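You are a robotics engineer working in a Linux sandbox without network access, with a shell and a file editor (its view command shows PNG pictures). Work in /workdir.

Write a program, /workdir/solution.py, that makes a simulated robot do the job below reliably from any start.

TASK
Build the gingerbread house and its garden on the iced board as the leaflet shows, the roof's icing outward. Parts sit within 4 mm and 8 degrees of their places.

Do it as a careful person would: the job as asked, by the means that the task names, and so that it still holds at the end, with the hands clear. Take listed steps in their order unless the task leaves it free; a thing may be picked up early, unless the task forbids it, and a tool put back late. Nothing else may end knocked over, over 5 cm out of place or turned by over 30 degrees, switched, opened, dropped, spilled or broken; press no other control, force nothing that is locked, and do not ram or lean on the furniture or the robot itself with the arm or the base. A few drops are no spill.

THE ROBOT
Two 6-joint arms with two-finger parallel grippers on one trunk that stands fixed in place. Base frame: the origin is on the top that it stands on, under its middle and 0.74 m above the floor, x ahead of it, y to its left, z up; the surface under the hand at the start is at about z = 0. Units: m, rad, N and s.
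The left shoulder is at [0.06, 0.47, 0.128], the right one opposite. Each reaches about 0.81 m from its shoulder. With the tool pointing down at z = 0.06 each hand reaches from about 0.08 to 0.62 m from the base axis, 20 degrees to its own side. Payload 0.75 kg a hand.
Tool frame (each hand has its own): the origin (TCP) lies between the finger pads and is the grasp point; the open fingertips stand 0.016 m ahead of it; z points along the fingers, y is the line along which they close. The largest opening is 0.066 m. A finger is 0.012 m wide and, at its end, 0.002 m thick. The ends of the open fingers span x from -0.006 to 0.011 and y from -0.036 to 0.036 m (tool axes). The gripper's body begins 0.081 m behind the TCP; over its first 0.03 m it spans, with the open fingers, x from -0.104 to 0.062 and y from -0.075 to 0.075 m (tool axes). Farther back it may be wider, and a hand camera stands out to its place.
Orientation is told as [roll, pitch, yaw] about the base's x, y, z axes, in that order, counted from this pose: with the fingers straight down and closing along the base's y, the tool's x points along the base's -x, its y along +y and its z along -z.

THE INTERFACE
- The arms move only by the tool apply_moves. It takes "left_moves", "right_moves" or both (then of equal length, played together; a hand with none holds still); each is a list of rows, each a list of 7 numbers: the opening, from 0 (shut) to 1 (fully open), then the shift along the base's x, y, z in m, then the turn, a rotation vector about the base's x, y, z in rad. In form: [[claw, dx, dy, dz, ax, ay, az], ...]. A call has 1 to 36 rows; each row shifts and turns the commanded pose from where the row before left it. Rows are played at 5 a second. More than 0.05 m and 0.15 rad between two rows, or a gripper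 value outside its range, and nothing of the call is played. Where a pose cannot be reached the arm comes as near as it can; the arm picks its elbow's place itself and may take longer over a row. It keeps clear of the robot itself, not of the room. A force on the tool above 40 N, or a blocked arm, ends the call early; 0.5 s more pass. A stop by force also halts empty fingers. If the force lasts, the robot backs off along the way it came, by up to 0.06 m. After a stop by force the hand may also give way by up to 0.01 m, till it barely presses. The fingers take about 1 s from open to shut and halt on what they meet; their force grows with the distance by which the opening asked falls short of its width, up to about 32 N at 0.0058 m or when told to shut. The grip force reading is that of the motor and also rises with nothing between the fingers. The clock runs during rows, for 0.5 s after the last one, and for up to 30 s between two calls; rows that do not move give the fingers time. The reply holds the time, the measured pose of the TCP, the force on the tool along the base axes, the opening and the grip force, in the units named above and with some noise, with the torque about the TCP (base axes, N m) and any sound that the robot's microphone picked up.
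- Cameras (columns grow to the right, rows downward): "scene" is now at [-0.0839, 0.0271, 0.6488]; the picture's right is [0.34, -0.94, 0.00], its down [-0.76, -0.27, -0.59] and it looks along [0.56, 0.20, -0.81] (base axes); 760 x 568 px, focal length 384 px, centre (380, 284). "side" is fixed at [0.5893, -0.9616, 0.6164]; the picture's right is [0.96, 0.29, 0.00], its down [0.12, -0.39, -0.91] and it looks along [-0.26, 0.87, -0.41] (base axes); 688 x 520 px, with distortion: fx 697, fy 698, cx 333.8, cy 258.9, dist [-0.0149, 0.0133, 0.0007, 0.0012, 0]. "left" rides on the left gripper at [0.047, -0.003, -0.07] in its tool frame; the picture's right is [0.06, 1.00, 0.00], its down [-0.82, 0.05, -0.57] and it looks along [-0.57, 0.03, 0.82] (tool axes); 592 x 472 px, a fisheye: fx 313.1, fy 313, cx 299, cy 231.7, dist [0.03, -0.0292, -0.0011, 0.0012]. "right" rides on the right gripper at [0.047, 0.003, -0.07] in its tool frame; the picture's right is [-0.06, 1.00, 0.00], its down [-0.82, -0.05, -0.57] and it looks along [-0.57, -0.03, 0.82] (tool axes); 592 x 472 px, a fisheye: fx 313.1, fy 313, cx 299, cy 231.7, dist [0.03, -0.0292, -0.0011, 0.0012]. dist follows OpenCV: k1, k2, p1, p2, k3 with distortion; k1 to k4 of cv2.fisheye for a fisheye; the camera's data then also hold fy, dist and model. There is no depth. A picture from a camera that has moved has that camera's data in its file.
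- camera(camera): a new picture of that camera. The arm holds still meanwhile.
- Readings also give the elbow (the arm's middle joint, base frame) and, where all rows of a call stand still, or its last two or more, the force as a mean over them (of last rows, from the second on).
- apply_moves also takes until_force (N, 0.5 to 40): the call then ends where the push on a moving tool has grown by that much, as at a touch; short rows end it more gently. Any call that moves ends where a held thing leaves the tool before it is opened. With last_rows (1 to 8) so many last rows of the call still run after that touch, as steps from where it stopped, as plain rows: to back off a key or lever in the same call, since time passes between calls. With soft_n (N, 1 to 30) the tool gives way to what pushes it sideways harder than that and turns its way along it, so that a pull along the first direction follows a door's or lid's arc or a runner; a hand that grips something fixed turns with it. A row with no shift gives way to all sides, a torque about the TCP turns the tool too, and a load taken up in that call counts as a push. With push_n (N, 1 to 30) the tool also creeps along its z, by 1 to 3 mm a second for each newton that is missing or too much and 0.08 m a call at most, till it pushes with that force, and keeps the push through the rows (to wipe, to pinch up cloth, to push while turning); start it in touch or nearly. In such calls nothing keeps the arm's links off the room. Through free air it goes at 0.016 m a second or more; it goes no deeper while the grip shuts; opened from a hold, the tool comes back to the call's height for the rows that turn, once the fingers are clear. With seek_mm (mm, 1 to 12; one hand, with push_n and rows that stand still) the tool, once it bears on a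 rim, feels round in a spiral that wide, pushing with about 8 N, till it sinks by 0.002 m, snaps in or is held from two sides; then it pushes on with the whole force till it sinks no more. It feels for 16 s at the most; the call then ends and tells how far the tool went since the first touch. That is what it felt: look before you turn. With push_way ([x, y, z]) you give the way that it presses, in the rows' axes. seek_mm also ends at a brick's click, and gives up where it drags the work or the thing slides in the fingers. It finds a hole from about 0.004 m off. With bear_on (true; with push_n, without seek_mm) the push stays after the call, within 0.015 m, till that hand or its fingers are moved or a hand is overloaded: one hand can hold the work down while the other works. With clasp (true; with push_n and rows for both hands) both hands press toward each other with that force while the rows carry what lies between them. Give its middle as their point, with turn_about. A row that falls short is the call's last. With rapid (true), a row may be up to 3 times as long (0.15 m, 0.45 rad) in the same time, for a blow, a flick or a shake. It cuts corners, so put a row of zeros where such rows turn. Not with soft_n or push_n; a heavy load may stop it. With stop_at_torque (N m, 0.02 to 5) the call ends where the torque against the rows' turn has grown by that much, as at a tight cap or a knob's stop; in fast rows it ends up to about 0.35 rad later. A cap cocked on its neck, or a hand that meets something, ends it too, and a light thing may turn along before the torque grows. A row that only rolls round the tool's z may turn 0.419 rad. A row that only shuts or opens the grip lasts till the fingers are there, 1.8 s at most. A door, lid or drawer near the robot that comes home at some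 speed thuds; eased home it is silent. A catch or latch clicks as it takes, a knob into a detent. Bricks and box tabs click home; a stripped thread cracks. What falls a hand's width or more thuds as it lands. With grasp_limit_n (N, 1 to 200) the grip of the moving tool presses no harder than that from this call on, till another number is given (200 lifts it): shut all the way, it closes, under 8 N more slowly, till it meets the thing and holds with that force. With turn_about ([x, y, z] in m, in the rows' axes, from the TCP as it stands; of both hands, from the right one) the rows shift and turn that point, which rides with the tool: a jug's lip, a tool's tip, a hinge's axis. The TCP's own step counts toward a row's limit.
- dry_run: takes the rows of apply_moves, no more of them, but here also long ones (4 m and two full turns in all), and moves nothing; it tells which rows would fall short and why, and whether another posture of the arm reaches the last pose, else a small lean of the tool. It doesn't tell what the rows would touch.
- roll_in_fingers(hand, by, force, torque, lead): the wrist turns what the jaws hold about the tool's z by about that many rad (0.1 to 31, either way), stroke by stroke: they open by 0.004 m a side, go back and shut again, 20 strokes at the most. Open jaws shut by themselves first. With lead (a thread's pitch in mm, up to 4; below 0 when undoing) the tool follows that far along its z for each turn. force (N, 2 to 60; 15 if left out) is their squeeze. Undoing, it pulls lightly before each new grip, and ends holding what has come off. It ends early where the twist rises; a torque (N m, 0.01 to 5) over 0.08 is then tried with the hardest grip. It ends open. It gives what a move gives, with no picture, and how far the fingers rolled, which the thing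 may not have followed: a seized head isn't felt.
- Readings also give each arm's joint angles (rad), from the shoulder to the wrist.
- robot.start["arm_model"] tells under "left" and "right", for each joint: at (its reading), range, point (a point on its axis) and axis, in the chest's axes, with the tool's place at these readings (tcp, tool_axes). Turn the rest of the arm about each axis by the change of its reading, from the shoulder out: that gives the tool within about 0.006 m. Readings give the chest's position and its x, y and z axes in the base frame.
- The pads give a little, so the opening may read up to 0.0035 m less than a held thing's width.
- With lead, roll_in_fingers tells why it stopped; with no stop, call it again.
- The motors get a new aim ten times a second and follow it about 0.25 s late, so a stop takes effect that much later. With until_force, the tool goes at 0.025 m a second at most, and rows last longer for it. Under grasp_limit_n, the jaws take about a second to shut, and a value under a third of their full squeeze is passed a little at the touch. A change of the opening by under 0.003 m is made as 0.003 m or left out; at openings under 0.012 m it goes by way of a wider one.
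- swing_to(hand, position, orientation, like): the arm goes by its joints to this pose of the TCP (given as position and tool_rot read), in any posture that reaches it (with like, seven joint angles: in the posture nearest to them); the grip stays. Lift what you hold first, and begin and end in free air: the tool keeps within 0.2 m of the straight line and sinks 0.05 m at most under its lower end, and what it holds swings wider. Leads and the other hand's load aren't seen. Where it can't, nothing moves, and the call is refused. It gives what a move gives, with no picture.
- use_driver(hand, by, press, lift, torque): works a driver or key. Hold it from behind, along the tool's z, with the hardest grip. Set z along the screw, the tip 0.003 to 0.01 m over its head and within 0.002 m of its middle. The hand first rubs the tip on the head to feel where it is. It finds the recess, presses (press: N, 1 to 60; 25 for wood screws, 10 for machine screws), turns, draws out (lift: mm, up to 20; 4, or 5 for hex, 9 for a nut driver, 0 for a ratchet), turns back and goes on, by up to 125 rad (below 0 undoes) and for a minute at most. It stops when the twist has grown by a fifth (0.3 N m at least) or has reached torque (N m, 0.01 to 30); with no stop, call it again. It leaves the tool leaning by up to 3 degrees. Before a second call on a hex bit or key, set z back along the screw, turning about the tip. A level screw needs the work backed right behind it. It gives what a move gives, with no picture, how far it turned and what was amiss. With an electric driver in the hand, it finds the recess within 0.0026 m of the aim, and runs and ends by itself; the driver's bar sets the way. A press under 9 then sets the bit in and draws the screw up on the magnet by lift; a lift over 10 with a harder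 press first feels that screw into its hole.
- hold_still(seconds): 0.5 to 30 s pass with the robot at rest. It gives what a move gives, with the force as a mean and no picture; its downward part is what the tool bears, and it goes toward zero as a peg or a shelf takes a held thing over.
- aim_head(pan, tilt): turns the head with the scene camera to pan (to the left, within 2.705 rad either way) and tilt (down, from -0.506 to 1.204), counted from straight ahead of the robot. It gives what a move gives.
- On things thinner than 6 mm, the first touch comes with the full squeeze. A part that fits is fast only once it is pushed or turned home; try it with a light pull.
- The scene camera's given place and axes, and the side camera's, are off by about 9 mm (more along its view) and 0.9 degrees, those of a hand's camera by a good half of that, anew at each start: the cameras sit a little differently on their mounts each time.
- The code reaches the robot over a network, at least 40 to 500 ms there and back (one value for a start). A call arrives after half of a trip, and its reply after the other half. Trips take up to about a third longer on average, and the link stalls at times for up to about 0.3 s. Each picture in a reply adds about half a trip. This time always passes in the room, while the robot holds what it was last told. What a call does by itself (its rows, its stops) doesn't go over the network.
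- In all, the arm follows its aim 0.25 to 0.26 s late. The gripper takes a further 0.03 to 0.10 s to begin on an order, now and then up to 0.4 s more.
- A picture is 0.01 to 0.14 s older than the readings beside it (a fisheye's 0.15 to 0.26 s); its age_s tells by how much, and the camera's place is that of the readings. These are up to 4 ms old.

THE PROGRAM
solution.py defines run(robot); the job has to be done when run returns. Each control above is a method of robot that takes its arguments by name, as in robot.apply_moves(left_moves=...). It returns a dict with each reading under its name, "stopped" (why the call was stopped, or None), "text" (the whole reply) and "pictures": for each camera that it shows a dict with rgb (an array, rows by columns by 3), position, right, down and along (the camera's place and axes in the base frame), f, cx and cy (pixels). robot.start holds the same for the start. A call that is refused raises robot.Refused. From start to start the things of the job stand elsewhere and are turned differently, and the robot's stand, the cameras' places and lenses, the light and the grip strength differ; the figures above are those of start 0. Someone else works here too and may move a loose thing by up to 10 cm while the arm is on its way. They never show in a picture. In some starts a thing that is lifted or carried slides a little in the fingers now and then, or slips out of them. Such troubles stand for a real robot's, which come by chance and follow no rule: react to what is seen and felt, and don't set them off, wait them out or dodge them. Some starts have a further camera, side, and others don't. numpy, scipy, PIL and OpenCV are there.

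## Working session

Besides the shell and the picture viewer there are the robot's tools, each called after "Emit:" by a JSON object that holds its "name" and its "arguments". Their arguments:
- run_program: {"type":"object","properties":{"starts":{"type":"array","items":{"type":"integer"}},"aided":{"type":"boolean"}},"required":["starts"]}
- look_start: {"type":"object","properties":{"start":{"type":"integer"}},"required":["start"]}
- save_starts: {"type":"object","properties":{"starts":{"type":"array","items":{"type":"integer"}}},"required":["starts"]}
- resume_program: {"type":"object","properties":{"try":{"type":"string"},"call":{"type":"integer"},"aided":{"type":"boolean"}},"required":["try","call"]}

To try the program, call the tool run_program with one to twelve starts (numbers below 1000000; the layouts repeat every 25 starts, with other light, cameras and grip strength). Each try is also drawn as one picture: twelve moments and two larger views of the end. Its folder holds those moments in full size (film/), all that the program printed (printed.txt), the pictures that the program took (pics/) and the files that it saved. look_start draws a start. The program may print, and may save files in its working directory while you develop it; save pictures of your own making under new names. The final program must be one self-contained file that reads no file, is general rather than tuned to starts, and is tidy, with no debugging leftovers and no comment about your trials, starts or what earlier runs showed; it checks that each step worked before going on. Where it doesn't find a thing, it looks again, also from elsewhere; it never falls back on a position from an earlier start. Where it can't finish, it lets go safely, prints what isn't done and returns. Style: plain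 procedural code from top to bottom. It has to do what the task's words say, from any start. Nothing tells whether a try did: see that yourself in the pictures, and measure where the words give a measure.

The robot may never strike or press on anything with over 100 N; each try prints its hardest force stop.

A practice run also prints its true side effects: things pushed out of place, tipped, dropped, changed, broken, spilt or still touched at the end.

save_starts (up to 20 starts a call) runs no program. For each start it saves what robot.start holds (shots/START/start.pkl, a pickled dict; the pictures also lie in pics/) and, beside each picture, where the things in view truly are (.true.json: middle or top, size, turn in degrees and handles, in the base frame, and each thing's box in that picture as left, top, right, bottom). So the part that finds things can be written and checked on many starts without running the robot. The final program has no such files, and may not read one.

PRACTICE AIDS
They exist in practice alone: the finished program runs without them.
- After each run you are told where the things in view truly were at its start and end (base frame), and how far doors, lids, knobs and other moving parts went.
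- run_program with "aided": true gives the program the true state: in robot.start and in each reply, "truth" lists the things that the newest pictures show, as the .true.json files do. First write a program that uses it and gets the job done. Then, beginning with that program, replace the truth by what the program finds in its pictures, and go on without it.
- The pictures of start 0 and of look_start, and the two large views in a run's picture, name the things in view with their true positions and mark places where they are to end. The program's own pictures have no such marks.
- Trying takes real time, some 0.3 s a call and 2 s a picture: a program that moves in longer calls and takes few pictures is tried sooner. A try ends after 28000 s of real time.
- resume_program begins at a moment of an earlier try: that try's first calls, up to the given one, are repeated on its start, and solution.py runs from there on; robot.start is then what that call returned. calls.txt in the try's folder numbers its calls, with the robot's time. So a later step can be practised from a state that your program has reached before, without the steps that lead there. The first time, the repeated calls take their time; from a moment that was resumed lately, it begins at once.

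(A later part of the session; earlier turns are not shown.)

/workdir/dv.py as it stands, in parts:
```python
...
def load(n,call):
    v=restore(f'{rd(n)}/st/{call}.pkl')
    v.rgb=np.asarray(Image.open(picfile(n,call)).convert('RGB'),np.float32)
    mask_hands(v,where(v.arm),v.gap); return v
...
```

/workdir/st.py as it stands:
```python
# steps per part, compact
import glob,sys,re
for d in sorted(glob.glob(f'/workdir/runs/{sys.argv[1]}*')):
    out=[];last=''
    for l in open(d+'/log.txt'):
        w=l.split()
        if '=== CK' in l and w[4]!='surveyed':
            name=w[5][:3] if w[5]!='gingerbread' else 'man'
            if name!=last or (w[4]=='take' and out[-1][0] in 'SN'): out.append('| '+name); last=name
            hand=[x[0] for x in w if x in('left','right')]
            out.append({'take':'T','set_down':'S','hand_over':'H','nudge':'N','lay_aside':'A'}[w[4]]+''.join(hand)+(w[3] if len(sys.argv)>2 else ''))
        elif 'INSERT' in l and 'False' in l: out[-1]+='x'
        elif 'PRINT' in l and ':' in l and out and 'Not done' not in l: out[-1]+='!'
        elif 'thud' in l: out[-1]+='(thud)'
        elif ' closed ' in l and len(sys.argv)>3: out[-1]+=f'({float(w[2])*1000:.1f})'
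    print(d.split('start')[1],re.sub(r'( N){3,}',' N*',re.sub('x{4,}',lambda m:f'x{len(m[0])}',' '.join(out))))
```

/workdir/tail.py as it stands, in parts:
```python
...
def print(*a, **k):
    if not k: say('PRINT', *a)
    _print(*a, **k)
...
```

Emit:
{"name": "run_program", "arguments": {"starts": [29,31,35,37,39,30,43,45], "aided": true}}

```text
start 29: the program ran to its end; ended at 1319 s after 636 calls; force stops 0; side effects: none; picture: runs/019_start29/film.png
truly, at the start (base frame, m): iced house board middle [0.261, 0.147, 0.008], turned -19.0 degrees; gingerbread side wall middle [0.198, 0.409, 0.048], turned -78.0 degrees; gingerbread roof panel middle [0.276, 0.426, 0.05], turned -78.0 degrees; gingerbread door gable middle [0.354, 0.442, 0.07], turned -78.0 degrees; lower tree half middle [0.317, -0.087, 0.042], turned -95.0 degrees; pointed tree half middle [0.362, -0.091, 0.051], turned -95.0 degrees; gingerbread side wall middle [0.237, 0.417, 0.048], turned -78.0 degrees; gingerbread roof panel middle [0.315, 0.434, 0.05], turned -78.0 degrees; gingerbread window gable middle [0.393, 0.45, 0.07], turned -78.0 degrees; lower tree half middle [0.31, -0.171, 0.042], turned -95.0 degrees; pointed tree half middle [0.354, -0.175, 0.051], turned -95.0 degrees; gingerbread man middle [0.272, -0.081, 0.047], turned -95.0 degrees; gingerbread fence middle [0.265, -0.161, 0.034], turned -95.0 degrees; lollipop middle [0.465, 0.206, 0.009], turned -36.0 degrees; lollipop middle [0.465, 0.122, 0.009], turned -116.0 degrees; striped candy stick middle [0.218, -0.121, 0.03], turned -95.0 degrees
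truly, at the end (base frame, m): iced house board middle [0.261, 0.147, 0.008], turned -19.0 degrees; gingerbread side wall middle [0.231, 0.191, 0.048], turned -108.0 degrees; gingerbread roof panel middle [0.24, 0.188, 0.114], turned -109.0 degrees; gingerbread door gable middle [0.257, 0.136, 0.078], turned 162.0 degrees; lower tree half middle [0.166, 0.199, 0.037], turned -18.0 degrees; pointed tree half middle [0.167, 0.2, 0.054], turned 71.0 degrees; gingerbread side wall middle [0.312, 0.164, 0.048], turned 71.0 degrees; gingerbread roof panel middle [0.303, 0.166, 0.114], turned 71.0 degrees; gingerbread window gable middle [0.285, 0.217, 0.078], turned -19.0 degrees; lower tree half middle [0.369, 0.13, 0.037], turned 161.0 degrees; pointed tree half middle [0.37, 0.131, 0.054], turned -109.0 degrees; gingerbread man middle [0.183, 0.093, 0.043], turned -18.0 degrees; gingerbread fence middle [0.291, 0.059, 0.03], turned 161.0 degrees; lollipop middle [0.128, 0.115, 0.043], turned 33.0 degrees; lollipop middle [0.353, 0.04, 0.043], turned 61.0 degrees; striped candy stick middle [0.271, 0.176, 0.149], turned 71.0 degrees
Not done: []
calls 636 real 2067 cpu 166 sim 1318.5

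start 31: the program ran to its end; ended at 1186 s after 489 calls; force stops 0; side effects: none; picture: runs/019_start31/film.png
truly, at the start (base frame, m): iced house board middle [0.241, 0.242, 0.008], turned -179.0 degrees; gingerbread side wall middle [0.262, 0.487, 0.048], turned -81.0 degrees; gingerbread roof panel middle [0.341, 0.5, 0.05], turned -81.0 degrees; gingerbread door gable middle [0.42, 0.513, 0.07], turned -81.0 degrees; lower tree half middle [0.268, -0.057, 0.042], turned -78.0 degrees; pointed tree half middle [0.311, -0.048, 0.051], turned -78.0 degrees; gingerbread side wall middle [0.301, 0.493, 0.048], turned -81.0 degrees; gingerbread roof panel middle [0.38, 0.506, 0.05], turned -81.0 degrees; gingerbread window gable middle [0.459, 0.519, 0.07], turned -81.0 degrees; lower tree half middle [0.285, -0.139, 0.042], turned -78.0 degrees; pointed tree half middle [0.329, -0.13, 0.051], turned -78.0 degrees; gingerbread man middle [0.223, -0.065, 0.047], turned -78.0 degrees; gingerbread fence middle [0.24, -0.143, 0.034], turned -78.0 degrees; lollipop middle [0.482, 0.278, 0.009], turned -53.0 degrees; lollipop middle [0.154, 0.052, 0.009], turned -44.0 degrees; striped candy stick middle [0.184, -0.119, 0.03], turned -78.0 degrees
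truly, at the end (base frame, m): iced house board middle [0.241, 0.242, 0.008], turned -179.0 degrees; gingerbread side wall middle [0.285, 0.211, 0.048], turned 91.0 degrees; gingerbread roof panel middle [0.274, 0.209, 0.114], turned 91.0 degrees; gingerbread door gable middle [0.24, 0.253, 0.078], turned 1.0 degrees; lower tree half middle [0.349, 0.225, 0.037], turned -179.0 degrees; pointed tree half middle [0.349, 0.224, 0.054], turned 92.0 degrees; gingerbread side wall middle [0.198, 0.209, 0.048], turned -89.0 degrees; gingerbread roof panel middle [0.208, 0.209, 0.114], turned -89.0 degrees; gingerbread window gable middle [0.242, 0.167, 0.078], turned -179.0 degrees; lower tree half middle [0.135, 0.218, 0.037], turned 1.0 degrees; pointed tree half middle [0.454, 0.37, 0.038], turned -141.0 degrees; gingerbread man middle [0.448, 0.172, 0.035], turned -41.0 degrees; gingerbread fence middle [0.24, -0.143, 0.034], turned -78.0 degrees; lollipop middle [0.385, -0.005, 0.019], turned -115.0 degrees; lollipop middle [0.154, 0.052, 0.009], turned -44.0 degrees; striped candy stick middle [0.241, 0.21, 0.149], turned -89.0 degrees
pointed tree half: the right arm was stopped: out of reach
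pointed tree half: the right arm was stopped: out of reach
pointed tree half: the right arm was stopped: out of reach
pointed tree half: the right arm was stopped: out of reach
pointed tree half: the right arm was stopped: out of reach
gingerbread man: the right arm was stopped: out of reach
gingerbread man: the right arm was stopped: out of reach
gingerbread man: the right arm was stopped: out of reach
gingerbread man: the right arm was stopped: out of reach
gingerbread man: the right arm was stopped: out of reach
fence: the right arm was stopped: out of reach
fence: the right arm was stopped: out of reach
fence: the right arm was stopped: out of reach
fence: the right arm was stopped: out of reach
fence: the right arm was stopped: out of reach
yellow lollipop: the right arm was stopped: out of reach
yellow lollipop: the right arm was stopped: out of reach
yellow lollipop: the right arm was stopped: out of reach
yellow lollipop: the right arm was stopped: out of reach
yellow lollipop: the right arm was stopped: out of reach
red lollipop: the right arm was stopped: out of reach
red lollipop: the right arm was stopped: out of reach
red lollipop: the right arm was stopped: out of reach
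red lollipop: the right arm was stopped: out of reach
red lollipop: the right arm was stopped: out of reach
red lollipop: there is no free spot to lay it on
^^^^
  File "solution.py", line 1031, in command
    raise Trouble(f"the {arm.name} arm was stopped: {reply['stopped'] or 'out of reach'}")
<run_path>.Trouble: the right arm was stopped: out of reach

calls 489 real 1805 cpu 227 sim 1186.4

start 35: the program ran to its end; ended at 1561 s after 667 calls; force stops 0; side effects: gb foot1 broken; picture: runs/019_start35/film.png
truly, at the start (base frame, m): iced house board middle [0.302, 0.17, 0.008], turned 12.0 degrees; gingerbread side wall middle [0.201, 0.437, 0.048], turned -100.0 degrees; gingerbread roof panel middle [0.28, 0.423, 0.05], turned -100.0 degrees; gingerbread door gable middle [0.358, 0.409, 0.07], turned -100.0 degrees; lower tree half middle [0.261, -0.106, 0.042], turned -85.0 degrees; pointed tree half middle [0.306, -0.103, 0.051], turned -85.0 degrees; gingerbread side wall middle [0.24, 0.43, 0.048], turned -100.0 degrees; gingerbread roof panel middle [0.319, 0.416, 0.05], turned -100.0 degrees; gingerbread window gable middle [0.398, 0.402, 0.07], turned -100.0 degrees; lower tree half middle [0.267, -0.19, 0.042], turned -85.0 degrees; pointed tree half middle [0.312, -0.186, 0.051], turned -85.0 degrees; gingerbread man middle [0.216, -0.108, 0.047], turned -85.0 degrees; gingerbread fence middle [0.222, -0.187, 0.034], turned -85.0 degrees; lollipop middle [0.494, -0.078, 0.009], turned 23.0 degrees; lollipop middle [0.516, -0.214, 0.009], turned 161.0 degrees; striped candy stick middle [0.169, -0.155, 0.03], turned -85.0 degrees
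truly, at the end (base frame, m): iced house board middle [0.302, 0.17, 0.008], turned 12.0 degrees; gingerbread side wall middle [0.252, 0.193, 0.048], turned 102.0 degrees; gingerbread roof panel middle [0.262, 0.193, 0.114], turned -77.0 degrees; gingerbread door gable middle [0.304, 0.16, 0.078], turned -167.0 degrees; lower tree half middle [0.194, 0.165, 0.037], turned 12.0 degrees; pointed tree half middle [0.193, 0.165, 0.054], turned -78.0 degrees; gingerbread side wall middle [0.338, 0.211, 0.048], turned -77.0 degrees; gingerbread roof panel middle [0.327, 0.209, 0.114], turned 103.0 degrees; gingerbread window gable middle [0.285, 0.244, 0.078], turned 13.0 degrees; lower tree half middle [0.404, 0.212, 0.037], turned -168.0 degrees; pointed tree half middle [0.403, 0.211, 0.054], turned -77.0 degrees; gingerbread man middle [0.261, 0.083, 0.043], turned 12.0 degrees; gingerbread fence middle [0.375, 0.109, 0.03], turned -168.0 degrees; lollipop middle [0.205, 0.075, 0.043], turned 163.0 degrees; lollipop middle [0.436, 0.126, 0.043], turned -46.0 degrees; striped candy stick middle [0.295, 0.201, 0.149], turned -77.0 degrees
side wall: there is no free way for the left arm
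lower tree half: the fingers didn't get around it
pointed tree half: the fingers didn't get around it
Not done: []
calls 667 real 2397 cpu 170 sim 1560.6

start 37: the program ran to its end; ended at 1617 s after 707 calls; force stops 0; side effects: none; picture: runs/019_start37/film.png
truly, at the start (base frame, m): iced house board middle [0.255, 0.132, 0.008], turned -7.0 degrees; gingerbread side wall middle [0.251, 0.435, 0.048], turned -111.0 degrees; gingerbread roof panel middle [0.325, 0.406, 0.05], turned -111.0 degrees; gingerbread door gable middle [0.4, 0.377, 0.07], turned -111.0 degrees; lower tree half middle [0.309, -0.107, 0.042], turned -65.0 degrees; pointed tree half middle [0.349, -0.089, 0.051], turned -65.0 degrees; gingerbread side wall middle [0.288, 0.421, 0.048], turned -111.0 degrees; gingerbread roof panel middle [0.362, 0.391, 0.05], turned -111.0 degrees; gingerbread window gable middle [0.437, 0.362, 0.07], turned -111.0 degrees; lower tree half middle [0.344, -0.184, 0.042], turned -65.0 degrees; pointed tree half middle [0.385, -0.165, 0.051], turned -65.0 degrees; gingerbread man middle [0.267, -0.125, 0.047], turned -65.0 degrees; gingerbread fence middle [0.3, -0.197, 0.034], turned -65.0 degrees; lollipop middle [0.406, 0.117, 0.009], turned 177.0 degrees; lollipop middle [0.477, 0.048, 0.009], turned 27.0 degrees; striped candy stick middle [0.24, -0.185, 0.03], turned -65.0 degrees
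truly, at the end (base frame, m): iced house board middle [0.255, 0.132, 0.008], turned -7.0 degrees; gingerbread side wall middle [0.217, 0.169, 0.048], turned 83.0 degrees; gingerbread roof panel middle [0.226, 0.168, 0.114], turned -97.0 degrees; gingerbread door gable middle [0.253, 0.121, 0.078], turned -8.0 degrees; lower tree half middle [0.153, 0.166, 0.037], turned -8.0 degrees; pointed tree half middle [0.152, 0.166, 0.054], turned 83.0 degrees; gingerbread side wall middle [0.302, 0.158, 0.048], turned 83.0 degrees; gingerbread roof panel middle [0.292, 0.161, 0.114], turned 83.0 degrees; gingerbread window gable middle [0.264, 0.206, 0.078], turned 173.0 degrees; lower tree half middle [0.363, 0.137, 0.037], turned 172.0 degrees; pointed tree half middle [0.364, 0.137, 0.054], turned 82.0 degrees; gingerbread man middle [0.187, 0.066, 0.043], turned -7.0 degrees; gingerbread fence middle [0.302, 0.049, 0.03], turned -8.0 degrees; lollipop middle [0.131, 0.076, 0.043], turned 46.0 degrees; lollipop middle [0.366, 0.045, 0.043], turned 125.0 degrees; striped candy stick middle [0.259, 0.164, 0.149], turned -97.0 degrees
fence: there is no free way for the right arm
Not done: []
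calls 707 real 2680 cpu 208 sim 1616.5

start 39: the program ran to its end; ended at 1413 s after 672 calls; force stops 0; side effects: none; picture: runs/019_start39/film.png
truly, at the start (base frame, m): iced house board middle [0.313, 0.172, 0.008], turned -88.0 degrees; gingerbread side wall middle [0.263, 0.468, 0.048], turned -103.0 degrees; gingerbread roof panel middle [0.341, 0.45, 0.05], turned -103.0 degrees; gingerbread door gable middle [0.419, 0.432, 0.07], turned -103.0 degrees; lower tree half middle [0.356, -0.086, 0.042], turned -94.0 degrees; pointed tree half middle [0.401, -0.09, 0.051], turned -94.0 degrees; gingerbread side wall middle [0.302, 0.459, 0.048], turned -103.0 degrees; gingerbread roof panel middle [0.38, 0.441, 0.05], turned -103.0 degrees; gingerbread window gable middle [0.458, 0.423, 0.07], turned -103.0 degrees; lower tree half middle [0.35, -0.17, 0.042], turned -94.0 degrees; pointed tree half middle [0.395, -0.173, 0.051], turned -94.0 degrees; gingerbread man middle [0.311, -0.081, 0.047], turned -94.0 degrees; gingerbread fence middle [0.305, -0.161, 0.034], turned -94.0 degrees; lollipop middle [0.465, 0.215, 0.009], turned 94.0 degrees; lollipop middle [0.162, -0.114, 0.009], turned -51.0 degrees; striped candy stick middle [0.258, -0.121, 0.03], turned -94.0 degrees
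truly, at the end (base frame, m): iced house board middle [0.313, 0.172, 0.008], turned -88.0 degrees; gingerbread side wall middle [0.343, 0.215, 0.048], turned 2.0 degrees; gingerbread roof panel middle [0.345, 0.205, 0.114], turned -178.0 degrees; gingerbread door gable middle [0.302, 0.17, 0.078], turned 92.0 degrees; lower tree half middle [0.329, 0.279, 0.037], turned -88.0 degrees; pointed tree half middle [0.329, 0.279, 0.054], turned 2.0 degrees; gingerbread side wall middle [0.346, 0.129, 0.048], turned 2.0 degrees; gingerbread roof panel middle [0.346, 0.138, 0.114], turned 2.0 degrees; gingerbread window gable middle [0.387, 0.173, 0.078], turned 92.0 degrees; lower tree half middle [0.336, 0.066, 0.037], turned -87.0 degrees; pointed tree half middle [0.336, 0.066, 0.054], turned -177.0 degrees; gingerbread man middle [0.237, 0.226, 0.043], turned -88.0 degrees; gingerbread fence middle [0.239, 0.112, 0.03], turned 92.0 degrees; lollipop middle [0.237, 0.285, 0.043], turned 34.0 degrees; lollipop middle [0.244, 0.047, 0.043], turned -119.0 degrees; striped candy stick middle [0.345, 0.171, 0.149], turned 2.0 degrees
red lollipop: the fingers missed it
red lollipop: the fingers didn't get around it
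Not done: []
calls 672 real 2270 cpu 187 sim 1412.6

start 30: the program ran to its end; ended at 1404 s after 646 calls; force stops 0; side effects: none; picture: runs/019_start30/film.png
truly, at the start (base frame, m): iced house board middle [0.303, 0.16, 0.008], turned -86.0 degrees; gingerbread side wall middle [0.236, 0.464, 0.048], turned -93.0 degrees; gingerbread roof panel middle [0.316, 0.46, 0.05], turned -93.0 degrees; gingerbread door gable middle [0.396, 0.456, 0.07], turned -93.0 degrees; lower tree half middle [0.291, -0.12, 0.042], turned -68.0 degrees; pointed tree half middle [0.332, -0.102, 0.051], turned -68.0 degrees; gingerbread side wall middle [0.276, 0.462, 0.048], turned -93.0 degrees; gingerbread roof panel middle [0.356, 0.458, 0.05], turned -93.0 degrees; gingerbread window gable middle [0.436, 0.455, 0.07], turned -93.0 degrees; lower tree half middle [0.323, -0.197, 0.042], turned -68.0 degrees; pointed tree half middle [0.364, -0.18, 0.051], turned -68.0 degrees; gingerbread man middle [0.248, -0.135, 0.047], turned -68.0 degrees; gingerbread fence middle [0.279, -0.209, 0.034], turned -68.0 degrees; lollipop middle [0.457, -0.189, 0.009], turned 12.0 degrees; lollipop middle [0.437, 0.042, 0.009], turned 144.0 degrees; striped candy stick middle [0.219, -0.195, 0.03], turned -68.0 degrees
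truly, at the end (base frame, m): iced house board middle [0.303, 0.16, 0.008], turned -86.0 degrees; gingerbread side wall middle [0.331, 0.205, 0.048], turned -176.0 degrees; gingerbread roof panel middle [0.332, 0.195, 0.114], turned -176.0 degrees; gingerbread door gable middle [0.292, 0.159, 0.078], turned 94.0 degrees; lower tree half middle [0.315, 0.268, 0.037], turned -86.0 degrees; pointed tree half middle [0.315, 0.268, 0.054], turned 4.0 degrees; gingerbread side wall middle [0.338, 0.12, 0.048], turned -176.0 degrees; gingerbread roof panel middle [0.337, 0.129, 0.114], turned 4.0 degrees; gingerbread window gable middle [0.378, 0.165, 0.078], turned 94.0 degrees; lower tree half middle [0.331, 0.055, 0.037], turned -86.0 degrees; pointed tree half middle [0.331, 0.057, 0.054], turned 5.0 degrees; gingerbread man middle [0.224, 0.213, 0.043], turned -86.0 degrees; gingerbread fence middle [0.234, 0.098, 0.03], turned 94.0 degrees; lollipop middle [0.223, 0.27, 0.043], turned -100.0 degrees; lollipop middle [0.241, 0.034, 0.043], turned -10.0 degrees; striped candy stick middle [0.335, 0.162, 0.149], turned -176.0 degrees
Not done: []
calls 646 real 2278 cpu 164 sim 1404.4

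start 43: the program ran to its end; ended at 1682 s after 833 calls; force stops 0; side effects: none; picture: runs/019_start43/film.png
truly, at the start (base frame, m): iced house board middle [0.253, 0.166, 0.008], turned -23.0 degrees; gingerbread side wall middle [0.213, 0.449, 0.048], turned -95.0 degrees; gingerbread roof panel middle [0.293, 0.443, 0.05], turned -95.0 degrees; gingerbread door gable middle [0.372, 0.437, 0.07], turned -95.0 degrees; lower tree half middle [0.271, -0.074, 0.042], turned -103.0 degrees; pointed tree half middle [0.315, -0.084, 0.051], turned -103.0 degrees; gingerbread side wall middle [0.253, 0.446, 0.048], turned -95.0 degrees; gingerbread roof panel middle [0.333, 0.44, 0.05], turned -95.0 degrees; gingerbread window gable middle [0.412, 0.434, 0.07], turned -95.0 degrees; lower tree half middle [0.252, -0.156, 0.042], turned -103.0 degrees; pointed tree half middle [0.296, -0.165, 0.051], turned -103.0 degrees; gingerbread man middle [0.227, -0.062, 0.047], turned -103.0 degrees; gingerbread fence middle [0.21, -0.14, 0.034], turned -103.0 degrees; lollipop middle [0.085, 0.014, 0.009], turned -157.0 degrees; lollipop middle [0.482, -0.1, 0.009], turned 42.0 degrees; striped candy stick middle [0.169, -0.094, 0.03], turned -103.0 degrees
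truly, at the end (base frame, m): iced house board middle [0.254, 0.166, 0.008], turned -23.0 degrees; gingerbread side wall middle [0.227, 0.211, 0.048], turned -113.0 degrees; gingerbread roof panel middle [0.237, 0.207, 0.114], turned -113.0 degrees; gingerbread door gable middle [0.25, 0.153, 0.078], turned 157.0 degrees; lower tree half middle [0.176, 0.248, 0.018], turned -23.0 degrees; pointed tree half middle [0.423, 0.029, 0.038], turned 140.0 degrees; gingerbread side wall middle [0.306, 0.177, 0.048], turned 67.0 degrees; gingerbread roof panel middle [0.298, 0.181, 0.114], turned 67.0 degrees; gingerbread window gable middle [0.284, 0.233, 0.078], turned 157.0 degrees; lower tree half middle [0.359, 0.142, 0.037], turned 157.0 degrees; pointed tree half middle [0.358, 0.142, 0.054], turned -113.0 degrees; gingerbread man middle [0.171, 0.118, 0.043], turned -22.0 degrees; gingerbread fence middle [0.278, 0.073, 0.03], turned 157.0 degrees; lollipop middle [0.119, 0.144, 0.043], turned -117.0 degrees; lollipop middle [0.338, 0.052, 0.043], turned 101.0 degrees; striped candy stick middle [0.268, 0.194, 0.149], turned -113.0 degrees
pointed tree half: the right arm was stopped: out of reach
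pointed tree half: the right arm was stopped: out of reach
pointed tree half: the right arm was stopped: out of reach
pointed tree half: the right arm was stopped: out of reach
pointed tree half: it doesn't go in
Not done: ['pointed tree half']
calls 833 real 2865 cpu 199 sim 1681.9

start 45: the program ran to its end; ended at 1477 s after 669 calls; force stops 0; side effects: none; picture: runs/019_start45/film.png
truly, at the start (base frame, m): iced house board middle [0.249, 0.161, 0.008], turned 170.0 degrees; gingerbread side wall middle [0.21, 0.424, 0.048], turned -87.0 degrees; gingerbread roof panel middle [0.29, 0.428, 0.05], turned -87.0 degrees; gingerbread door gable middle [0.37, 0.433, 0.07], turned -87.0 degrees; lower tree half middle [0.287, -0.09, 0.042], turned -78.0 degrees; pointed tree half middle [0.331, -0.081, 0.051], turned -78.0 degrees; gingerbread side wall middle [0.25, 0.426, 0.048], turned -87.0 degrees; gingerbread roof panel middle [0.33, 0.431, 0.05], turned -87.0 degrees; gingerbread window gable middle [0.41, 0.435, 0.07], turned -87.0 degrees; lower tree half middle [0.305, -0.172, 0.042], turned -78.0 degrees; pointed tree half middle [0.349, -0.163, 0.051], turned -78.0 degrees; gingerbread man middle [0.243, -0.097, 0.047], turned -78.0 degrees; gingerbread fence middle [0.259, -0.176, 0.034], turned -78.0 degrees; lollipop middle [0.465, 0.088, 0.009], turned 98.0 degrees; lollipop middle [0.267, 0.029, 0.009], turned 93.0 degrees; striped candy stick middle [0.203, -0.151, 0.03], turned -78.0 degrees
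truly, at the end (base frame, m): iced house board middle [0.249, 0.161, 0.008], turned 170.0 degrees; gingerbread side wall middle [0.286, 0.123, 0.048], turned -99.0 degrees; gingerbread roof panel middle [0.276, 0.124, 0.115], turned 81.0 degrees; gingerbread door gable middle [0.25, 0.172, 0.078], turned 171.0 degrees; lower tree half middle [0.351, 0.124, 0.037], turned 171.0 degrees; pointed tree half middle [0.352, 0.124, 0.054], turned 81.0 degrees; gingerbread side wall middle [0.201, 0.137, 0.048], turned -99.0 degrees; gingerbread roof panel middle [0.21, 0.135, 0.115], turned -99.0 degrees; gingerbread window gable middle [0.237, 0.088, 0.078], turned -9.0 degrees; lower tree half middle [0.14, 0.159, 0.037], turned -9.0 degrees; pointed tree half middle [0.139, 0.16, 0.054], turned 81.0 degrees; gingerbread man middle [0.319, 0.225, 0.043], turned 171.0 degrees; gingerbread fence middle [0.205, 0.244, 0.03], turned -9.0 degrees; lollipop middle [0.465, 0.088, 0.009], turned 98.0 degrees; lollipop middle [0.141, 0.252, 0.043], turned -40.0 degrees; striped candy stick middle [0.244, 0.132, 0.149], turned -99.0 degrees
candy stick: the fingers didn't get around it
pointed tree half: the fingers didn't get around it
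pointed tree half: the fingers didn't get around it
yellow lollipop: the left hand can't reach that far
red lollipop: the right arm was stopped: out of reach
red lollipop: the right arm was stopped: out of reach
red lollipop: the right arm was stopped: out of reach
red lollipop: the right arm was stopped: out of reach
red lollipop: the right arm was stopped: out of reach
^^^^
  File "solution.py", line 1031, in command
    raise Trouble(f"the {arm.name} arm was stopped: {reply['stopped'] or 'out of reach'}")
<run_path>.Trouble: the right arm was stopped: out of reach

calls 669 real 2406 cpu 230 sim 1476.6
```

```bash
cd /workdir; python3 st.py 019 | cut -c1-260; for s in 31 43 45; do c=$(grep -m1 "out of reach" runs/019_start$s/log.txt | grep -o '^\[[0-9]*' | tr -d '['); grep -m1 -B4 -A1 "out of reach" runs/019_start$s/log.txt | cut -c1-330; python3 - <<E
from dv import *
for m in pickle.load(open('runs/019_start$s/moves.pkl','rb')):
    if $c-2<=m[0]<=$c+2: print(m[0],m[1],m[2],np.round(m[4],2).tolist(),np.round(m[5],2).tolist(),file=sys.stderr)
E
done 2>&1
```

```text
29 | sid Tl Sl | sid Tl Slx | doo Tl Sl | win Tl Sl | roo Tl Sl | roo Tl Sl | can Tl Sl | low Tl Sl | low Tl H H Sl | poi Tl Sl | poi Tr Sr | man Tl Sl | fen Tl Sl | yel Tl H Sr | red Tl Sl
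30 | sid Tl Sl | sid Tl Sl | doo Tl Sl | win Tl Sl | roo Tl Sl | roo Tl Sl | can Tl Sl | low Tl Slx | low Tr Sr | poi Tl Sl | poi Tr Srx | man Tl Sl | fen Tr Sr | yel Tr Sr | red Tr H Slx
31 | sid Tl Sl | sid Tl Sl | doo Tl Sl | win Tl Sl | roo Tl Sl | roo Tl Sl | can Tl Sl | low Tl Sl | low Tl Sl | poi Tl Sl | poi Tl Sl! Sl! Sl! Sl! Sl! A | man Tl Sl! Sl! Sl! Sl! Sl! A | fen Tr! Tr! Tr! Tr! Tr! | yel Tr! Tr! Tr! Tr! Tr! | red Tl H! H! H! H! H!
35 | sid Tl Sl! Sl | sid Tl Sl | doo Tl Sl | win Tl Sl | roo Tl Sl | roo Tl Sl | can Tl Sl | low Tl! Tl Sl | low Tl H H Sl | poi Tl! Tl Sl | poi Tr H Sl | man Tl Sl | fen Tl Sl | yel Tr H Sl | red Tl Sl
37 | sid Tl Sl | sid Tl Slx | doo Tl Sl | win Tl Sl | roo Tl Sl | roo Tl Sl | can Tl Sl | low Tl Sl | low Tl H H Sl | poi Tr Sr | poi Tr Sr | man Tr Srx | fen Tl! Tl H H Sl | yel Tl H Sr | red Tl H Srx
39 | sid Tl Slx | sid Tl Sl | doo Tl Sl | win Tl Sl | roo Tl Sl | roo Tl Sl | can Tl Sl | low Tl Sl | low Tr Sr | poi Tl Sl | poi Tr Srx | man Tl Sl | fen Tr Sr | yel Tr Sr | red Tl! Tr! Tl H H Sl
43 | sid Tl Sl | sid Tl Sl | doo Tl Sl | win Tl Sl | roo Tl Sl | roo Tl Sl | can Tl Sl | low Tl Sl | low Tl Sl | poi Tl Sl! Sl! Slx6! Sl! Slx6! A Tr Sr | man Tl Sl | fen Tl Slx | yel Tr Srx | red Tr H Sl
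45 | yel Tl A | sid Tl Sl | sid Tl Sl | doo Tl Sl | win Tl Sl | roo Tl Sl | roo Tl Sl | can Tl! Tl Sl | low Tl Sl | low Tl Sl | poi Tl! Tl! Tl Sl | poi Tr Sr | man Tl Slxxx | fen Tl Sl | yel Tl! Tr H Sl | red Tr! Tr! Tr! Tr! Tr!
[408] travel left [136.2 215.  153.2] err [-0.3 -0.1 -0.6  0.1  0.2  0.1] cpu 0.1
[410] travel right [-93.1  69.9 160.9] err [-0.5  6.3  6.  -0.4  0.3 -1.2] cpu 0.4
[411]   sight 411r board ok 369/0.95s5 [ 0.2  0.2 -1.6  0.  -0.1  0. ] 
[411]   sight 411r pointed tree half ok 83/0.78s4 83/0.78s4 83/0.78s4 83/0.78s4 [ 5.   1.  -2.3  0.2 -2.4  0.2] eye-22,28,9
[412] REPLY None ["right hand out of reach, approached as far as the arm can: row 32 (row 32: the arm would meet the robot's body; short by 0.024 m and 0.07 rad)"]
[412] PRINT pointed tree half: the right arm was stopped: out of reach
410 right 13 [2.22, 0.96, 0.78, -1.4, 1.76, 0.09] [2.22, 0.96, 0.8, -1.4, 1.76, 0.09]
412 right 36 [0.81, 0.59, 0.88, 0.92, 1.63, -0.82] [2.05, 0.26, 0.82, 0.45, 1.63, 0.36]
413 left 4 [-1.32, 0.01, 1.85, 0.04, 1.75, 0.26] [-1.32, 0.03, 1.84, 0.04, 1.76, 0.26]
414 right 36 [0.82, 0.58, 1.1, 1.01, 1.43, -1.59] [2.05, 0.26, 0.82, 0.45, 1.63, 0.37]
[370] travel left [160.  221.8 155. ] err [ 0.3 -0.7  0.4  0.2  0.   0. ] cpu 0.1
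[371] travel right [242.4  34.5 221.3] err [ 0.3 -0.2  1.8  0.2  0.6  0.2] cpu 0.0
[372]   sight 372r board ok 240/1.00s1 [ 0.1  0.1  0.2 -0.  -0.  -0. ] 
[372]   sight 372r pointed tree half ok 61/0.76s1 59/0.75s1 59/0.75s1 59/0.75s1 [-0.3 -0.4 -0.2 -0.1  0.6  0.1] eye22,18,15
[375] REPLY None ["right hand out of reach, approached as far as the arm can: row 5 (row 5: the arm would meet the robot's body; short by 0.021 m and 0.052 rad)"]
[375] PRINT pointed tree half: the right arm was stopped: out of reach
373 right 36 [2.19, 0.94, 0.62, -1.2, 1.81, 0.65] [1.27, -0.31, 1.27, 0.85, 1.37, -0.22]
374 right 36 [2.19, 0.94, 0.62, -1.2, 1.81, 0.65] [2.37, 0.6, 0.6, -1.3, 2.14, 0.73]
375 right 11 [2.19, 0.94, 0.62, -1.2, 1.81, 0.65] [2.29, 0.73, 0.61, -1.32, 2.02, 0.68]
376 left 4 [-1.35, -0.12, 1.96, 0.21, 1.54, 0.57] [-1.35, -0.1, 1.96, 0.21, 1.54, 0.57]
377 right 9 [2.19, 0.89, 0.71, -1.18, 1.67, 1.64] [2.29, 0.74, 0.61, -1.32, 2.02, 0.68]
[662]   sight 662r board ok 253/0.92s0 [-0.1 -0.1  0.  -0.   0.   0. ] 
[662]   sight 662r yellow lollipop ok 54/0.75s3 61/0.85s5 [ 0.1 -0.   0.7 -0.1 -0.4 -0. ] eye23,24,23
[662] RESULT yellow lollipop  [-0.1 -0.3  0.5] 0.3 true (array([0.2, 1.2, 1. ]), 0)
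[662] === CK 662 take red lollipop right grip [-4.8  0.  28.2  0.  60.   0. ] cost 3.6 t 2349
[663] REPLY None ["right hand out of reach, approached as far as the arm can: row 15 (row 15: the arm would meet the robot's body; short by 0.028 m and 0.105 rad)"]
[663] PRINT red lollipop: the right arm was stopped: out of reach
663 right 36 [0.89, 0.83, 0.92, 0.18, 0.81, -0.23] [2.43, 0.4, 0.73, -1.24, 1.61, -0.91]
664 right 36 [1.03, 0.96, 0.64, -0.27, 1.1, 1.64] [2.43, 0.4, 0.72, -1.24, 1.61, -0.91]
665 right 36 [0.92, 0.8, 0.86, 0.08, 0.98, 0.73] [2.43, 0.4, 0.72, -1.24, 1.61, -0.91]
```

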